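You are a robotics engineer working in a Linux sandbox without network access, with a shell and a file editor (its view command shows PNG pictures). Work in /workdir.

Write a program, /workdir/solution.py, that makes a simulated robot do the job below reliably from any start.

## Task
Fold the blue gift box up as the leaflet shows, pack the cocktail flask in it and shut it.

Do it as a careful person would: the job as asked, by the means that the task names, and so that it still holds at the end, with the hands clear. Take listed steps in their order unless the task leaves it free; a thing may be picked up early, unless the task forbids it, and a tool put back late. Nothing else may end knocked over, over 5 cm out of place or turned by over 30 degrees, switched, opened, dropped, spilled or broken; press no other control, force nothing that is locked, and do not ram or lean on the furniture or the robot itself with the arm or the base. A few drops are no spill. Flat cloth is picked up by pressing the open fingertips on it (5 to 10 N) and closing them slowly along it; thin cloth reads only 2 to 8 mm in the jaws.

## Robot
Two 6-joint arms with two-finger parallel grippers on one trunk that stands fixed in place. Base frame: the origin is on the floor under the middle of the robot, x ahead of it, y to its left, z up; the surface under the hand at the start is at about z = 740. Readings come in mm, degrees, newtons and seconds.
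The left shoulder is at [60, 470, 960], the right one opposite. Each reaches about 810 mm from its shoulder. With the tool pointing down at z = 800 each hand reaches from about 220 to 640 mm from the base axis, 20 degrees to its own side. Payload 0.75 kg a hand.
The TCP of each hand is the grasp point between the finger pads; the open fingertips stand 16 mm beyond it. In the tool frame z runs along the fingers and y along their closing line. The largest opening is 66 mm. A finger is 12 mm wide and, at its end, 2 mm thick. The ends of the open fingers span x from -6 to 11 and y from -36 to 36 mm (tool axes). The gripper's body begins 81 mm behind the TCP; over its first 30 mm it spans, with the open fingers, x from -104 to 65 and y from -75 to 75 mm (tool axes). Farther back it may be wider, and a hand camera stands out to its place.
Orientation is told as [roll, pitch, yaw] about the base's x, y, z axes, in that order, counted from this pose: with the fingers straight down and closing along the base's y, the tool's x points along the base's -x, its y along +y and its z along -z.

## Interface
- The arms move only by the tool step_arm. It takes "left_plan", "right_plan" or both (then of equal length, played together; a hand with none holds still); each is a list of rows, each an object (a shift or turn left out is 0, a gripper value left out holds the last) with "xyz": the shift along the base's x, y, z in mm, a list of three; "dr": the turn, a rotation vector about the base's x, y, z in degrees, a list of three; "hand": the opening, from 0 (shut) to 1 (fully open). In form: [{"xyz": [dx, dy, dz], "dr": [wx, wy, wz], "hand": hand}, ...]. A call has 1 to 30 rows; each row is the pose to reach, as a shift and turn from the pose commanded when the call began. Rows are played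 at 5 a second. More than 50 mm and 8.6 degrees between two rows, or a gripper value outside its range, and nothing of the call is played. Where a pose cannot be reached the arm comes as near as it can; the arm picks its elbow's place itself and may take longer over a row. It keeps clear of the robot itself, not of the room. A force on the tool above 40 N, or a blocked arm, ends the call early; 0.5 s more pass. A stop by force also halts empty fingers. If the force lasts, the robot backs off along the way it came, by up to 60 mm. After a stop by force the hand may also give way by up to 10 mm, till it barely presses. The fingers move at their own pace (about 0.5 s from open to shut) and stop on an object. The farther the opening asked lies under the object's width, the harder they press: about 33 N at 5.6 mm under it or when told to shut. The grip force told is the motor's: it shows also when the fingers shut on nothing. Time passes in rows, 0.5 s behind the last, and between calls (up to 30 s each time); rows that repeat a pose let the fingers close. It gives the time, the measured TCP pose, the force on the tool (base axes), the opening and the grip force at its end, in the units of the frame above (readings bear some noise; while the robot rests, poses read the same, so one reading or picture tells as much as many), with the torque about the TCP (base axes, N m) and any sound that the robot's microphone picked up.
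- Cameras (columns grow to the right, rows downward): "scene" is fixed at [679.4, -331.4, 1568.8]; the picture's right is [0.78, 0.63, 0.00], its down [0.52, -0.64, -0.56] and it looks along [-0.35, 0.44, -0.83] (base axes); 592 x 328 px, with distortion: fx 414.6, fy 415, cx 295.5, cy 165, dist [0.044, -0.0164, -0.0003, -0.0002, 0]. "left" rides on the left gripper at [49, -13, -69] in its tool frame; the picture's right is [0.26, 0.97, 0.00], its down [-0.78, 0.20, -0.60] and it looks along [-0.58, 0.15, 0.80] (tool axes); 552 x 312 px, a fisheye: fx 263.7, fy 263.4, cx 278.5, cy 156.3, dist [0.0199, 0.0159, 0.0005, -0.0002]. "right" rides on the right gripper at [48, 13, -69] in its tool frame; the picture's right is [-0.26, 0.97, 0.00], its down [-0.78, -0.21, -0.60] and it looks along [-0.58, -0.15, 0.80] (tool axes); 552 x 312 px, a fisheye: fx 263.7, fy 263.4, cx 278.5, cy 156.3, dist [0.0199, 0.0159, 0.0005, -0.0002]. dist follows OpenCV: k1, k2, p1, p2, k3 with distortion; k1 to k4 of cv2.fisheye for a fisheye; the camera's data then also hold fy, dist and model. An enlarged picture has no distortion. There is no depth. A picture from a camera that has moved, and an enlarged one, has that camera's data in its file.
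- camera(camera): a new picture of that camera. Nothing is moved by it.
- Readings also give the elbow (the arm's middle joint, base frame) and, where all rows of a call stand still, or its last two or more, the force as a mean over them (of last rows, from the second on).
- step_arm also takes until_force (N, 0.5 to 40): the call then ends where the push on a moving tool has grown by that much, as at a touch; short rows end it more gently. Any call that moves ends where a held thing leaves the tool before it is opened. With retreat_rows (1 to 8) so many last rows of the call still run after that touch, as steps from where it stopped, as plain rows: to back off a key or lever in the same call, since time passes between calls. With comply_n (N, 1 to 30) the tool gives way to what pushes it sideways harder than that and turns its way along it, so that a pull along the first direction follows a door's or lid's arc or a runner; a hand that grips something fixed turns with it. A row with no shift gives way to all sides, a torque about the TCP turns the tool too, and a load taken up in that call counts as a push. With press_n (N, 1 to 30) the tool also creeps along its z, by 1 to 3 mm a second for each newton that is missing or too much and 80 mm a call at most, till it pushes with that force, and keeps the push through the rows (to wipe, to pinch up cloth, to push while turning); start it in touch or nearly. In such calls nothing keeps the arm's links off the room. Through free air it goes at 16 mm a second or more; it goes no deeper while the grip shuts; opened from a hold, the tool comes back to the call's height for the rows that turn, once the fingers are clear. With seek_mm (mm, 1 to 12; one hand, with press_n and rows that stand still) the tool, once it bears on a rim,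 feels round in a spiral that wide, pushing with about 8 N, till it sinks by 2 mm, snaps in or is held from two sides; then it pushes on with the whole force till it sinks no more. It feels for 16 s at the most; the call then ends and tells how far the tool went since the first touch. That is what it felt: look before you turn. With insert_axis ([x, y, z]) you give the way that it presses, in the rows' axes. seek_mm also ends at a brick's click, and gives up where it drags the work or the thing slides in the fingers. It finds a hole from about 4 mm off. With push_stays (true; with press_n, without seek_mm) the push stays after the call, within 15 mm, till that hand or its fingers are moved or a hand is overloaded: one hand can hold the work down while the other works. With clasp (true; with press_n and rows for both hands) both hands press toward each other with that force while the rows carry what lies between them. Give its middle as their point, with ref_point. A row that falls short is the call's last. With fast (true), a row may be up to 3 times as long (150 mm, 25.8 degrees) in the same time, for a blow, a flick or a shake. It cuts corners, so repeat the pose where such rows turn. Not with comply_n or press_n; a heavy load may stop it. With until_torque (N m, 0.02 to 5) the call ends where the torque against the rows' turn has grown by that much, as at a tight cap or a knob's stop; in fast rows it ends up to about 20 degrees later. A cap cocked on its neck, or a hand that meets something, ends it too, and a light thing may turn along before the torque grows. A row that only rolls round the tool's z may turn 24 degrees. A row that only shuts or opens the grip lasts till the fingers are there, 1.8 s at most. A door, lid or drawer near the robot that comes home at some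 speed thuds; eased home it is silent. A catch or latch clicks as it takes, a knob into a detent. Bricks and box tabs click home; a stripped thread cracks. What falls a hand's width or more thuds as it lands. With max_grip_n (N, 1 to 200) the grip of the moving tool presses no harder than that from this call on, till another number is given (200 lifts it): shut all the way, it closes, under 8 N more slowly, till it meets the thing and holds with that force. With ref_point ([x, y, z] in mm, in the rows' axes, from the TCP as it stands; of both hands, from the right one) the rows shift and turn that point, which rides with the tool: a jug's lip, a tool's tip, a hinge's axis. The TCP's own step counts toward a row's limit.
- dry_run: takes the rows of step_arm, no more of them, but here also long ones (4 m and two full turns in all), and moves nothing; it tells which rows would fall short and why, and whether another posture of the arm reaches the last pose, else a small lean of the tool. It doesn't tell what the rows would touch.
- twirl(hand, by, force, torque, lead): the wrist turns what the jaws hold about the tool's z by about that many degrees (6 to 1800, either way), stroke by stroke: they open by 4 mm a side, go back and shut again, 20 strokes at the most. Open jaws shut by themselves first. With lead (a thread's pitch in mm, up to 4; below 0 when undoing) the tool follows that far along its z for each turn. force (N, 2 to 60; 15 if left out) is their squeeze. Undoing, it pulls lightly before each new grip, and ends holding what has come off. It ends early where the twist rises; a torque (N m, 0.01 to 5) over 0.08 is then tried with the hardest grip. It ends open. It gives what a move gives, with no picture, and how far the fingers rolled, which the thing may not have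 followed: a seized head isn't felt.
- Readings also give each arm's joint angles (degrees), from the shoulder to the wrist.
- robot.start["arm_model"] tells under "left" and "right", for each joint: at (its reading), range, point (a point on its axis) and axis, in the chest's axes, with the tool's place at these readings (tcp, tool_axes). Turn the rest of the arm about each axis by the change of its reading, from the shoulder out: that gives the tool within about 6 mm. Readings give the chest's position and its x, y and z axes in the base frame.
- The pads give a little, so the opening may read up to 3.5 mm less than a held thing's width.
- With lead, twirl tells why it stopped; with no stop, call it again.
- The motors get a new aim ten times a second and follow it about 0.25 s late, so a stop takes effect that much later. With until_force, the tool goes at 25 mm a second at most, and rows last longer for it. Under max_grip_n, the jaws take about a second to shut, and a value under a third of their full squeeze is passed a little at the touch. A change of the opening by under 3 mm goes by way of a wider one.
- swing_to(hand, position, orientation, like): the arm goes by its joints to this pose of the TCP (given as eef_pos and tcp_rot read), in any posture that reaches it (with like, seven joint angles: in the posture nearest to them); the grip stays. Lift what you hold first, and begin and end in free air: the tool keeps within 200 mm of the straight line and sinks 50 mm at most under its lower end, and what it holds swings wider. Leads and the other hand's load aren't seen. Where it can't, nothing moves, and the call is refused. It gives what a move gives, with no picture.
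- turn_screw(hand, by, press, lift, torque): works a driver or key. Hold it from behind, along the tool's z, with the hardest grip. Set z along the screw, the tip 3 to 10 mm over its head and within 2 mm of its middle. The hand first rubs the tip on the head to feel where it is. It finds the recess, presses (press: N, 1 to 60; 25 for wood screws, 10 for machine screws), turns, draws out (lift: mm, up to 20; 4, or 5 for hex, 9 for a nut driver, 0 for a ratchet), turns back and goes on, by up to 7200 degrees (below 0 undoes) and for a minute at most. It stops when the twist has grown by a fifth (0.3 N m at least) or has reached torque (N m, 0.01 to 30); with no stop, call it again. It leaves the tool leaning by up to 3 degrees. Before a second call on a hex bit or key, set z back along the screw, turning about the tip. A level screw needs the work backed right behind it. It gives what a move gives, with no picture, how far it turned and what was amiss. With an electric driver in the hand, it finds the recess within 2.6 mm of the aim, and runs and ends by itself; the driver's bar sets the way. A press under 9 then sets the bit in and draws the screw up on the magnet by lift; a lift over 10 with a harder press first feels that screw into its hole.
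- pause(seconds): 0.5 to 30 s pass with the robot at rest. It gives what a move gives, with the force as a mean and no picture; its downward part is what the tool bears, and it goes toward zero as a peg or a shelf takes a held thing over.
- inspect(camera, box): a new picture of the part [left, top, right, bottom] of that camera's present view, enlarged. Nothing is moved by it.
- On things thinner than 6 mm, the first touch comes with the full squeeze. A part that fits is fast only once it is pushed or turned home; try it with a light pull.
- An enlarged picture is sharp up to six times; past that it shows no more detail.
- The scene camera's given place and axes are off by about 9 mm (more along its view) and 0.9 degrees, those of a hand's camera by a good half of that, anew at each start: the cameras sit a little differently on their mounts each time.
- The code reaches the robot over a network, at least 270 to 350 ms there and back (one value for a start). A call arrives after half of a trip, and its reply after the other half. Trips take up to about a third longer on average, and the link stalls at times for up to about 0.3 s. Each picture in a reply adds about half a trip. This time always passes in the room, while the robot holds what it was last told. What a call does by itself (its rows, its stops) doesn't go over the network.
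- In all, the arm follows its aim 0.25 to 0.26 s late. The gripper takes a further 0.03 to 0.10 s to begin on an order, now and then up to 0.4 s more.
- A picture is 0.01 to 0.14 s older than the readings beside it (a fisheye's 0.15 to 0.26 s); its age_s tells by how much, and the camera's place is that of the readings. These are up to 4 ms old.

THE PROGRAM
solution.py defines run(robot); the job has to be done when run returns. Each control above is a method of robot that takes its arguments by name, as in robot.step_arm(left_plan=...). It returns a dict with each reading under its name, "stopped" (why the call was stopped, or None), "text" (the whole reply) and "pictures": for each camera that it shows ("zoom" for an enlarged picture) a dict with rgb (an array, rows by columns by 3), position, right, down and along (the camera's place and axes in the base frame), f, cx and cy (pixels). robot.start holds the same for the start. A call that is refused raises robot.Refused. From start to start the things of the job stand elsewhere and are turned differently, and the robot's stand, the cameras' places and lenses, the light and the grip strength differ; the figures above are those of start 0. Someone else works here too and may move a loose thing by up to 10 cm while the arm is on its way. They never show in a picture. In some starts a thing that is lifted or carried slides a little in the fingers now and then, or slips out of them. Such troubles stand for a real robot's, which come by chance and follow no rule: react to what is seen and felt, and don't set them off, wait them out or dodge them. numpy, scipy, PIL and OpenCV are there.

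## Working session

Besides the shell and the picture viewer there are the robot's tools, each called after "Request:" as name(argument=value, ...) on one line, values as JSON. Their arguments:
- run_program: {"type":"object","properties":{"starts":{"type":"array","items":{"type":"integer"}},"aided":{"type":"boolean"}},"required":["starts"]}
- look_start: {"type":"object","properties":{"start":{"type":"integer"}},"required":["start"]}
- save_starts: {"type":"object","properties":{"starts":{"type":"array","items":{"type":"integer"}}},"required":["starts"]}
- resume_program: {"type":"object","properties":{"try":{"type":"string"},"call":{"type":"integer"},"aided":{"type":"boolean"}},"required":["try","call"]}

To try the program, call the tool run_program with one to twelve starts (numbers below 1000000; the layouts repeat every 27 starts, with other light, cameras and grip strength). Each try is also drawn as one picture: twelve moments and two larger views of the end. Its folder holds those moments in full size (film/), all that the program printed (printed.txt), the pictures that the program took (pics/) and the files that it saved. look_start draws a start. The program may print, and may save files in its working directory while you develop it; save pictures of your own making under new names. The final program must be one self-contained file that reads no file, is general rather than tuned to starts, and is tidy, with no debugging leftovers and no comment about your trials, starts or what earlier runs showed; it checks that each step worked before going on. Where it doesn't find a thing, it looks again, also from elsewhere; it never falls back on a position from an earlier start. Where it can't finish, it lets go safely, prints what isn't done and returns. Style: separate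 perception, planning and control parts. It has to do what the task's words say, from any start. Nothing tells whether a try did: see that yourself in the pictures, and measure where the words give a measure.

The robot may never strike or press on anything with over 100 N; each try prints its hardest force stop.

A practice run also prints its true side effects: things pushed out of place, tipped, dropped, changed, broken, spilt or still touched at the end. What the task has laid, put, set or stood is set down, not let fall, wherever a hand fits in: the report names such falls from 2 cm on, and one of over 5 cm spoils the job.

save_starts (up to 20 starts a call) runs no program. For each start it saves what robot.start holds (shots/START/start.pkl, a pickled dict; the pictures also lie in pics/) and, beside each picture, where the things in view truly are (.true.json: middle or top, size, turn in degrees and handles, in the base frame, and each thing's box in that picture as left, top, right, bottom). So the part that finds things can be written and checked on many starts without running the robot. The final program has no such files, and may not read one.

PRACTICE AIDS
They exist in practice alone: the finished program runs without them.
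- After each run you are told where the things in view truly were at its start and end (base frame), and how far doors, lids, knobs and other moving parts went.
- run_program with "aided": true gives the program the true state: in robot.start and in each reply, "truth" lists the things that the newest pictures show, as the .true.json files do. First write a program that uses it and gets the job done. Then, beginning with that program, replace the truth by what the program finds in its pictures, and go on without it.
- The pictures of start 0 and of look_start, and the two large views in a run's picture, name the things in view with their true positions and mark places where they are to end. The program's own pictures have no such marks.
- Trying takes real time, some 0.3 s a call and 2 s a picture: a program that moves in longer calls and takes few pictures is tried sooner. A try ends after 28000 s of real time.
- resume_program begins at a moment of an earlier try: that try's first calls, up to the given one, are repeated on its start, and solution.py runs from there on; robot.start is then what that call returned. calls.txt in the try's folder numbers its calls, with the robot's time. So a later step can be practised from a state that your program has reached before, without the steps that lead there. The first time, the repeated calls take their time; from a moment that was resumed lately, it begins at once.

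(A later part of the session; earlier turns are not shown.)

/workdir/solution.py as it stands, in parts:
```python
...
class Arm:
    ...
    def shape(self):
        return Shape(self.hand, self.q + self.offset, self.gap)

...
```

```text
truly, parts that move: blue gift box right inner wall turns from 90 (shut) to 0 (open) degrees: 0 at the start, 0 to 109.9 on the way, 91.5 at the end; blue gift box right wall top turns from 90 (shut) to 0 (open) degrees: -0 at the start, -0 to 97.9 on the way, 87.7 at the end; blue gift box right outer wall turns from 90 (shut) to 0 (open) degrees: -0 at the start, -0.7 to 95.8 on the way, 89.4 at the end; blue gift box right back ear turns from 90 (shut) to 0 (open) degrees: 0 at the start, -5.7 to 134.2 on the way, 89.4 at the end; blue gift box left lid wing turns from 90 (shut) to 0 (open) degrees: 0 at the start, -0.4 to 172 on the way, 102 at the end; blue gift box left back ear turns from 90 (shut) to 0 (open) degrees: 0 at the start, -69.9 to 134.1 on the way, 89.4 at the end; blue gift box right front ear turns from 90 (shut) to 0 (open) degrees: -0 at the start, -13.4 to 146 on the way, 89.4 at the end; blue gift box right lid wing turns from 90 (shut) to 0 (open) degrees: 0 at the start, 0 to 172 on the way, 98.9 at the end
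Could not shut the lid at once: the tuck flap slipped off the finger.

start 239: the program ran to its end; ended at 1122 s after 581 calls; force stops 1, the hardest at 40 N; side effects: none; picture: runs/083_start239/film.png
truly, at the start (base frame, mm): blue gift box middle [386.0, 81.0, 741.0], turned -20.0 degrees; cocktail flask middle [343.0, -81.0, 752.0], turned -53.0 degrees; blue gift box inside top [387.0, 85.0, 743.0], turned -20.0 degrees; blue gift box left lid wing middle [350.0, 258.0, 741.0], turned to 0.0 degrees (shut 90.0, open 0.0); blue gift box left back ear middle [312.0, 189.0, 741.0], turned to 0.0 degrees (shut 90.0, open 0.0); blue gift box lid middle [439.0, 224.0, 741.0], turned to -0.0 degrees (shut 90.0, open 0.0); blue gift box back wall middle [413.0, 153.0, 741.0], turned to -0.0 degrees (shut 90.0, open 0.0); blue gift box tuck flap middle [464.0, 291.0, 741.0], turned to -0.0 degrees (shut 90.0, open 0.0); blue gift box left outer wall middle [279.0, 120.0, 741.0], turned to -0.0 degrees (shut 90.0, open 0.0); blue gift box left wall top middle [252.0, 130.0, 741.0], turned to -0.0 degrees (shut 90.0, open 0.0); blue gift box left inner wall middle [226.0, 140.0, 741.0], turned to 0.0 degrees (shut 90.0, open 0.0); blue gift box right lid wing middle [528.0, 192.0, 741.0], turned to 0.0 degrees (shut 90.0, open 0.0); blue gift box right back ear middle [513.0, 115.0, 741.0], turned to 0.0 degrees (shut 90.0, open 0.0); blue gift box left front ear middle [259.0, 47.0, 741.0], turned to -0.0 degrees (shut 90.0, open 0.0); blue gift box front wall middle [359.0, 9.0, 741.0], turned to 0.0 degrees (shut 90.0, open 0.0); blue gift box right outer wall middle [493.0, 41.0, 741.0], turned to -0.0 degrees (shut 90.0, open 0.0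)
truly, at the end (base frame, mm): blue gift box middle [426.0, 47.0, 741.0], turned -92.0 degrees; blue gift box left wall top middle [429.0, 132.0, 793.0], turned to 84.1 degrees (shut 90.0, open 0.0); blue gift box right wall top middle [423.0, -38.0, 792.0], turned to 92.5 degrees (shut 90.0, open 0.0); blue gift box left front ear middle [398.0, 134.0, 768.0], turned to 89.4 degrees (shut 90.0, open 0.0); blue gift box right front ear middle [391.0, -37.0, 768.0], turned to 89.4 degrees (shut 90.0, open 0.0); blue gift box left outer wall middle [429.0, 136.0, 767.0], turned to 89.5 degrees (shut 90.0, open 0.0); blue gift box right outer wall middle [423.0, -41.0, 767.0], turned to 89.4 degrees (shut 90.0, open 0.0); blue gift box left inner wall middle [429.0, 129.0, 768.0], turned to 95.0 degrees (shut 90.0, open 0.0); blue gift box right inner wall middle [423.0, -34.0, 768.0], turned to 86.7 degrees (shut 90.0, open 0.0); blue gift box left lid wing middle [429.0, 120.0, 772.0], turned to 102.2 degrees (shut 90.0, open 0.0); blue gift box right lid wing middle [423.0, -27.0, 772.0], turned to 99.4 degrees (shut 90.0, open 0.0); blue gift box lid middle [426.0, 47.0, 790.0], turned to 91.2 degrees (shut 90.0, open 0.0); blue gift box front wall middle [372.0, 49.0, 767.0], turned to 84.6 degrees (shut 90.0, open 0.0); blue gift box tuck flap middle [377.0, 49.0, 766.0], turned to 88.2 degrees (shut 90.0, open 0.0); blue gift box back wall middle [477.0, 45.0, 767.0], turned to 91.5 degrees (shut 90.0, open 0.0); thumb nut middle [290.0, -480.0, 748.0], turned 90.0 degrees
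truly, parts that move: blue gift box left lid wing turns from 90 (shut) to 0 (open) degrees: 0 at the start, -1 to 172 on the way, 102.2 at the end; blue gift box left back ear turns from 90 (shut) to 0 (open) degrees: 0 at the start, -67.6 to 131.3 on the way, 89.4 at the end; blue gift box lid turns from 90 (shut) to 0 (open) degrees: -0 at the start, -3.9 to 91.2 on the way, 91.2 at the end; blue gift box back wall turns from 90 (shut) to 0 (open) degrees: -0 at the start, -0 to 137.2 on the way, 91.5 at the end; blue gift box tuck flap turns from 90 (shut) to 0 (open) degrees: -0 at the start, -1.3 to 105.8 on the way, 88.2 at the end; blue gift box left outer wall turns from 90 (shut) to 0 (open) degrees: -0 at the start, -1.3 to 95.7 on the way, 89.5 at the end; blue gift box left wall top turns from 90 (shut) to 0 (open) degrees: -0 at the start, -0.3 to 97.4 on the way, 84.1 at the end; blue gift box left inner wall turns from 90 (shut) to 0 (open) degrees: 0 at the start, 0 to 112.1 on the way, 95 at the end
```

```bash
cd /workdir; cmp solution.py runs/083_start239/solution.py && cmp solution.py tmp/solution_083.py && echo same
python3 - <<'E'
import cv2,glob,numpy as np
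def tile(f,t):
    im=cv2.imread(f);h,w=im.shape[:2];k=min(320/w,190/h);im=cv2.resize(im,None,fx=k,fy=k,interpolation=cv2.INTER_AREA);c=np.zeros((190,320,3),'u1');c[:im.shape[0],:im.shape[1]]=im[:190,:320]
    c=(255*(c/255.)**.7).astype('u1');cv2.putText(c,t,(3,14),0,.5,(0,255,255));return c
T=[]
for s in (115,217,222,223,224,227,228,231,232,235,236,239):
    d='/workdir/runs/083_start%d/pics/'%s
    r=sorted(glob.glob(d+'*_right.png'));k=-10 if s in(232,236) else -6
    T.append(np.hstack([tile(r[k],'%d before'%s),tile(r[-1],'%d end'%s)]))
cv2.imwrite('/workdir/tmp/a.png',np.vstack([np.hstack(T[i:i+3]) for i in range(0,12,3)]))
E
grep -n "#" solution.py | grep -v -- "-----" | head -40; grep -niE "trial|debug|run [0-9]|start [0-9]|todo" solution.py
```

```text
same
15:# Geometry and kinematics (mm; angles in degrees unless they are joint angles)
182:# The things. The box's panels are given in its frame: X towards the lid, Y to the left, z up
357:# Perception: pictures, and the poses of things in them
810:# Planning: the shape of the arms, and ways through free space
979:# Planning: the moves of the job. A plan is a list of steps: (name, waypoints or a finger gap)
1353:# Planning: which way a hand does its work, and where the box lies for it
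1684:# Control: arms that follow true fingertip poses in spite of offsets and friction
1932:# The job
646:        """The change of the numbers that lays the points best on edges, by random trials."""
652:            trials = rng.normal(size=(600, len(numbers))) * (rng.random((600, len(numbers))) < 0.6)
653:            changes = np.vstack([changes, changes[rng.integers(len(changes), size=600)] + part * size * trials])
1549:    for trial in range(4000):
1550:        if trial > 900 and len(options) > 3 * count:
1552:        wider = np.clip(trial / 1500 - 0.6, 0, 1)
```

View /workdir/tmp/a.png

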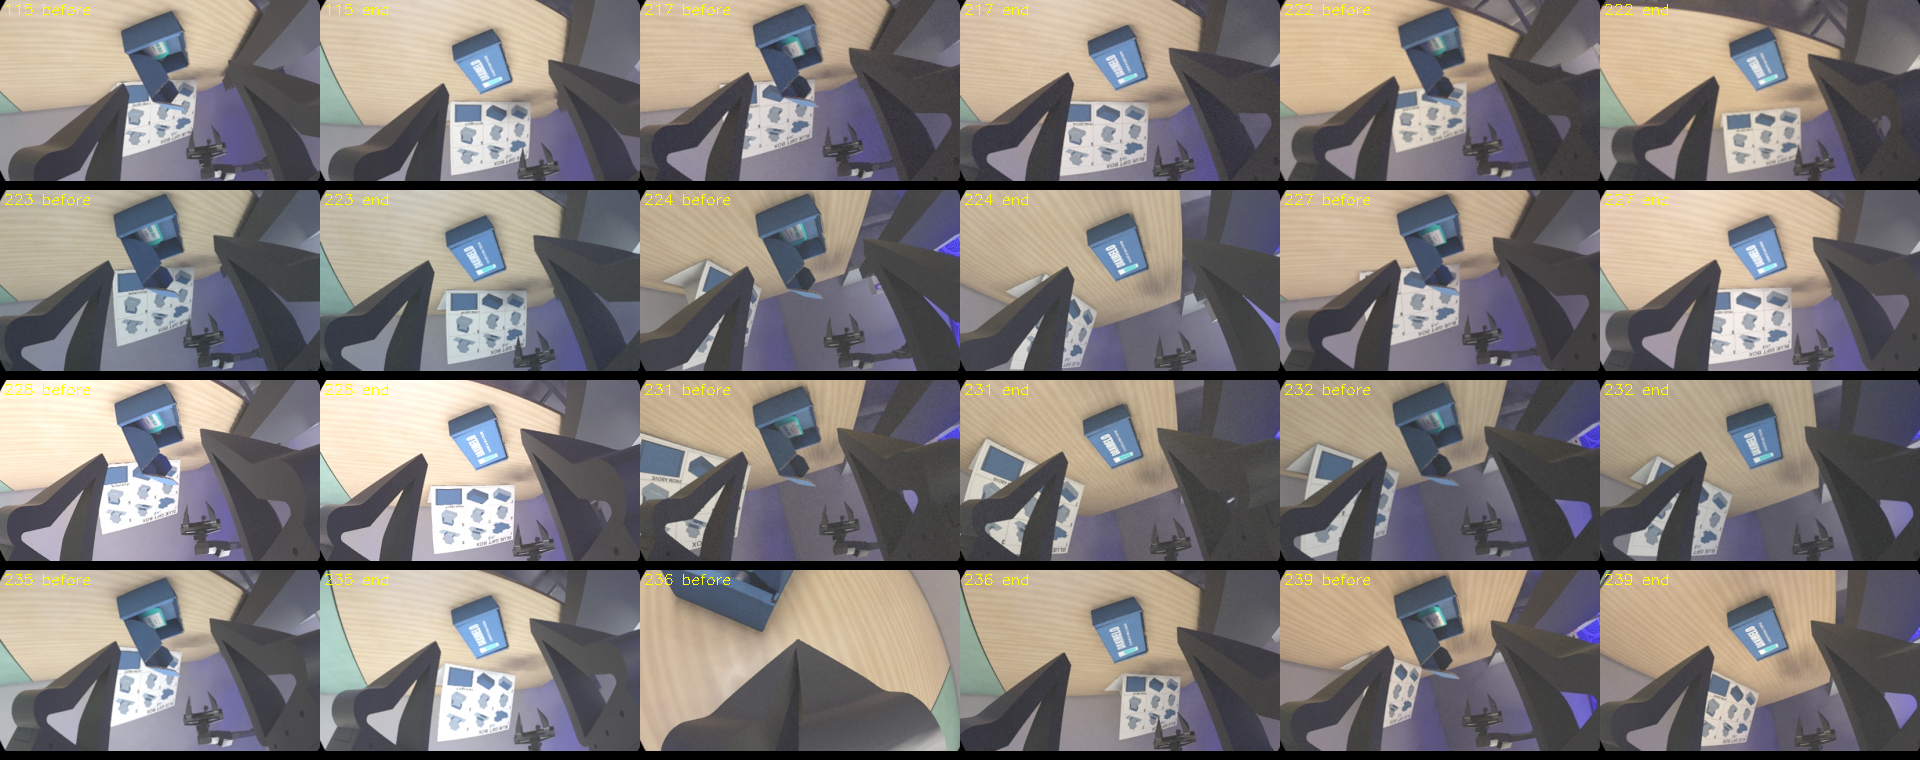

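```bash
cd /workdir && cmp solution.py tmp/solution_083.py && echo same_as_tried && python3 -m py_compile solution.py && echo compiles && ls runs/083_start236 && ls runs/083_start236/pics/*.png | tail -30 && tail -40 runs/083_start236/printed.txt
```

```text
same_as_tried
compiles
calls.txt
film
film.png
pics
printed.txt
solution.py
runs/083_start236/pics/555_zoom.png
runs/083_start236/pics/556_left.png
runs/083_start236/pics/557_right.png
runs/083_start236/pics/562_zoom.png
runs/083_start236/pics/563_left.png
runs/083_start236/pics/564_right.png
runs/083_start236/pics/568_zoom.png
runs/083_start236/pics/569_left.png
runs/083_start236/pics/571_right.png
runs/083_start236/pics/574_zoom.png
runs/083_start236/pics/575_left.png
runs/083_start236/pics/576_right.png
runs/083_start236/pics/587_zoom.png
runs/083_start236/pics/588_left.png
runs/083_start236/pics/589_right.png
runs/083_start236/pics/591_zoom.png
runs/083_start236/pics/592_left.png
runs/083_start236/pics/593_right.png
runs/083_start236/pics/598_zoom.png
runs/083_start236/pics/599_left.png
runs/083_start236/pics/600_right.png
runs/083_start236/pics/604_zoom.png
runs/083_start236/pics/606_left.png
runs/083_start236/pics/607_right.png
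runs/083_start236/pics/610_zoom.png
runs/083_start236/pics/611_left.png
runs/083_start236/pics/612_right.png
runs/083_start236/pics/621_zoom.png
runs/083_start236/pics/622_left.png
runs/083_start236/pics/623_right.png
Could not shut the lid at once: the tuck flap slipped off the finger.
```

```bash
cd /workdir && python3 - <<'E'
import glob
from PIL import Image, ImageDraw
fs=sorted(glob.glob('runs/083_start236/pics/*_right.png'))[-20:]
W,H=414,234
im=Image.new('RGB',(W*4,H*5))
for i,f in enumerate(fs):
    p=Image.open(f).convert('RGB').resize((W,H))
    ImageDraw.Draw(p).text((4,4),f.split('/')[-1],fill=(255,255,0))
    im.paste(p,((i%4)*W,(i//4)*H))
im.save('tmp/check236.png')
print(len(fs))
E
```

```text
20
```

View /workdir/tmp/check236.png

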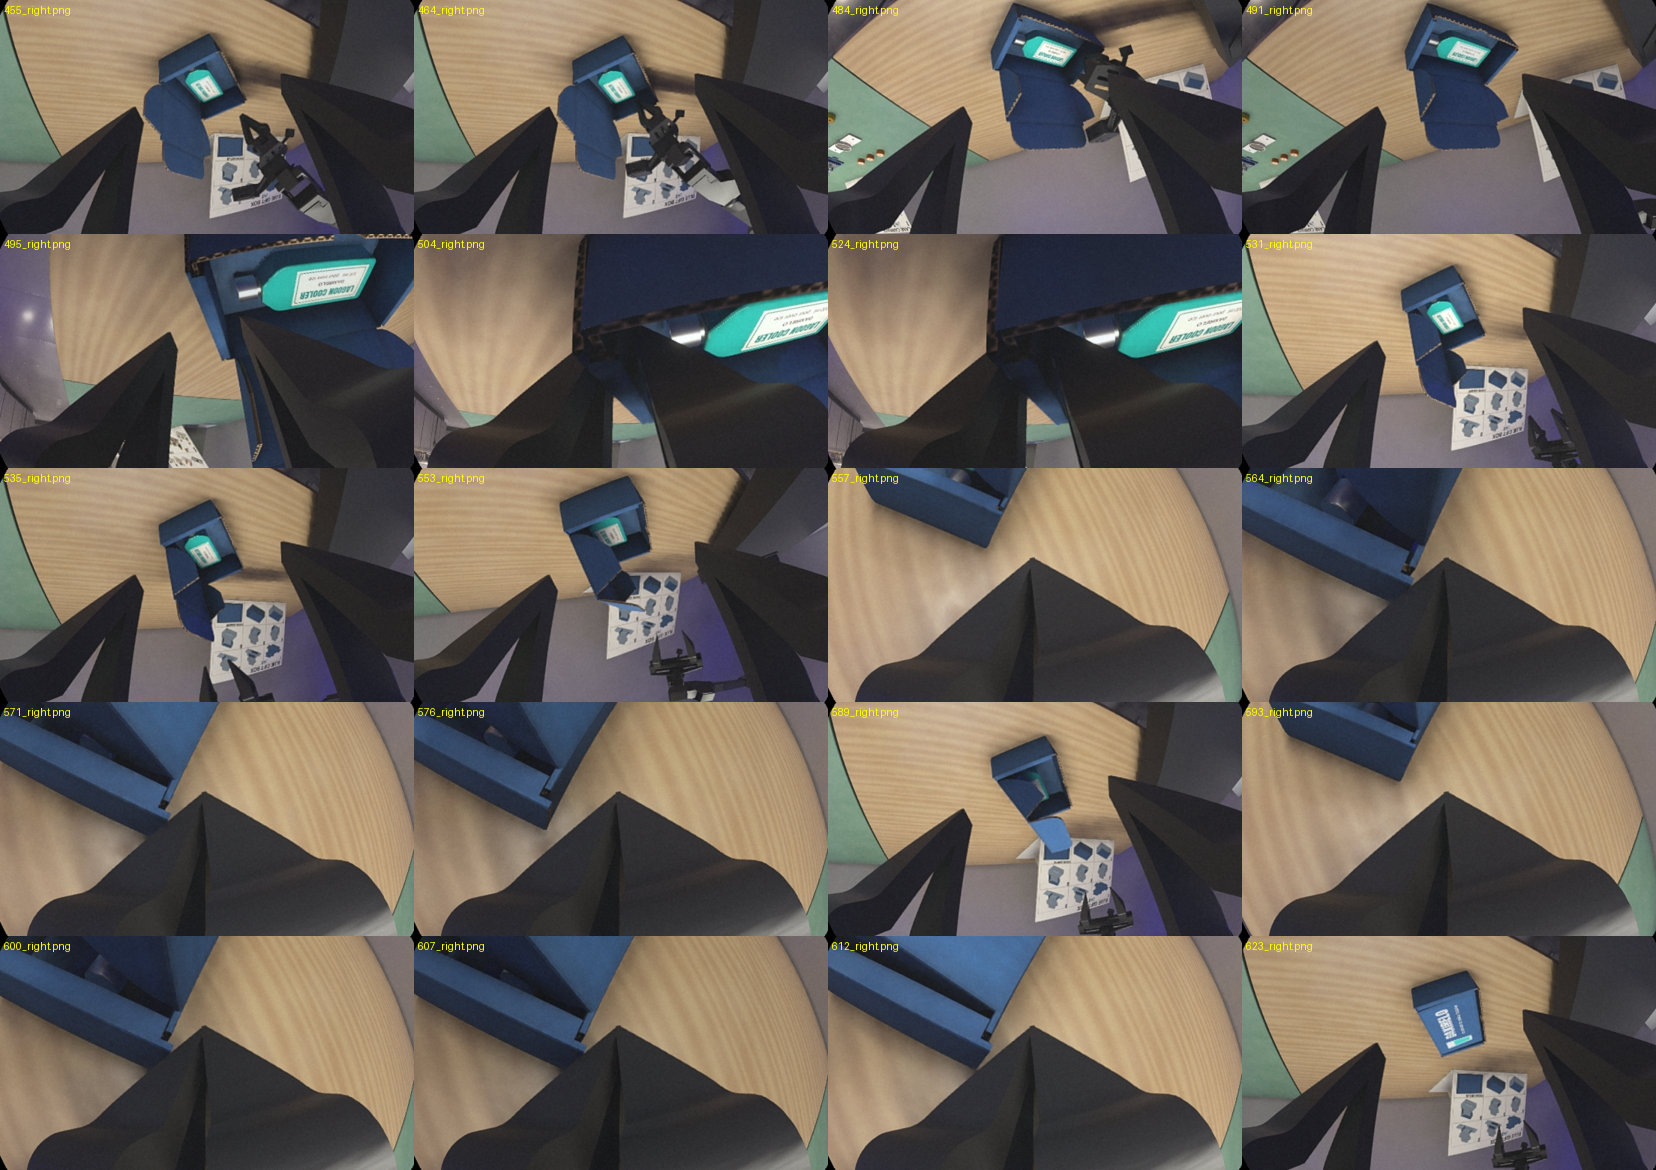

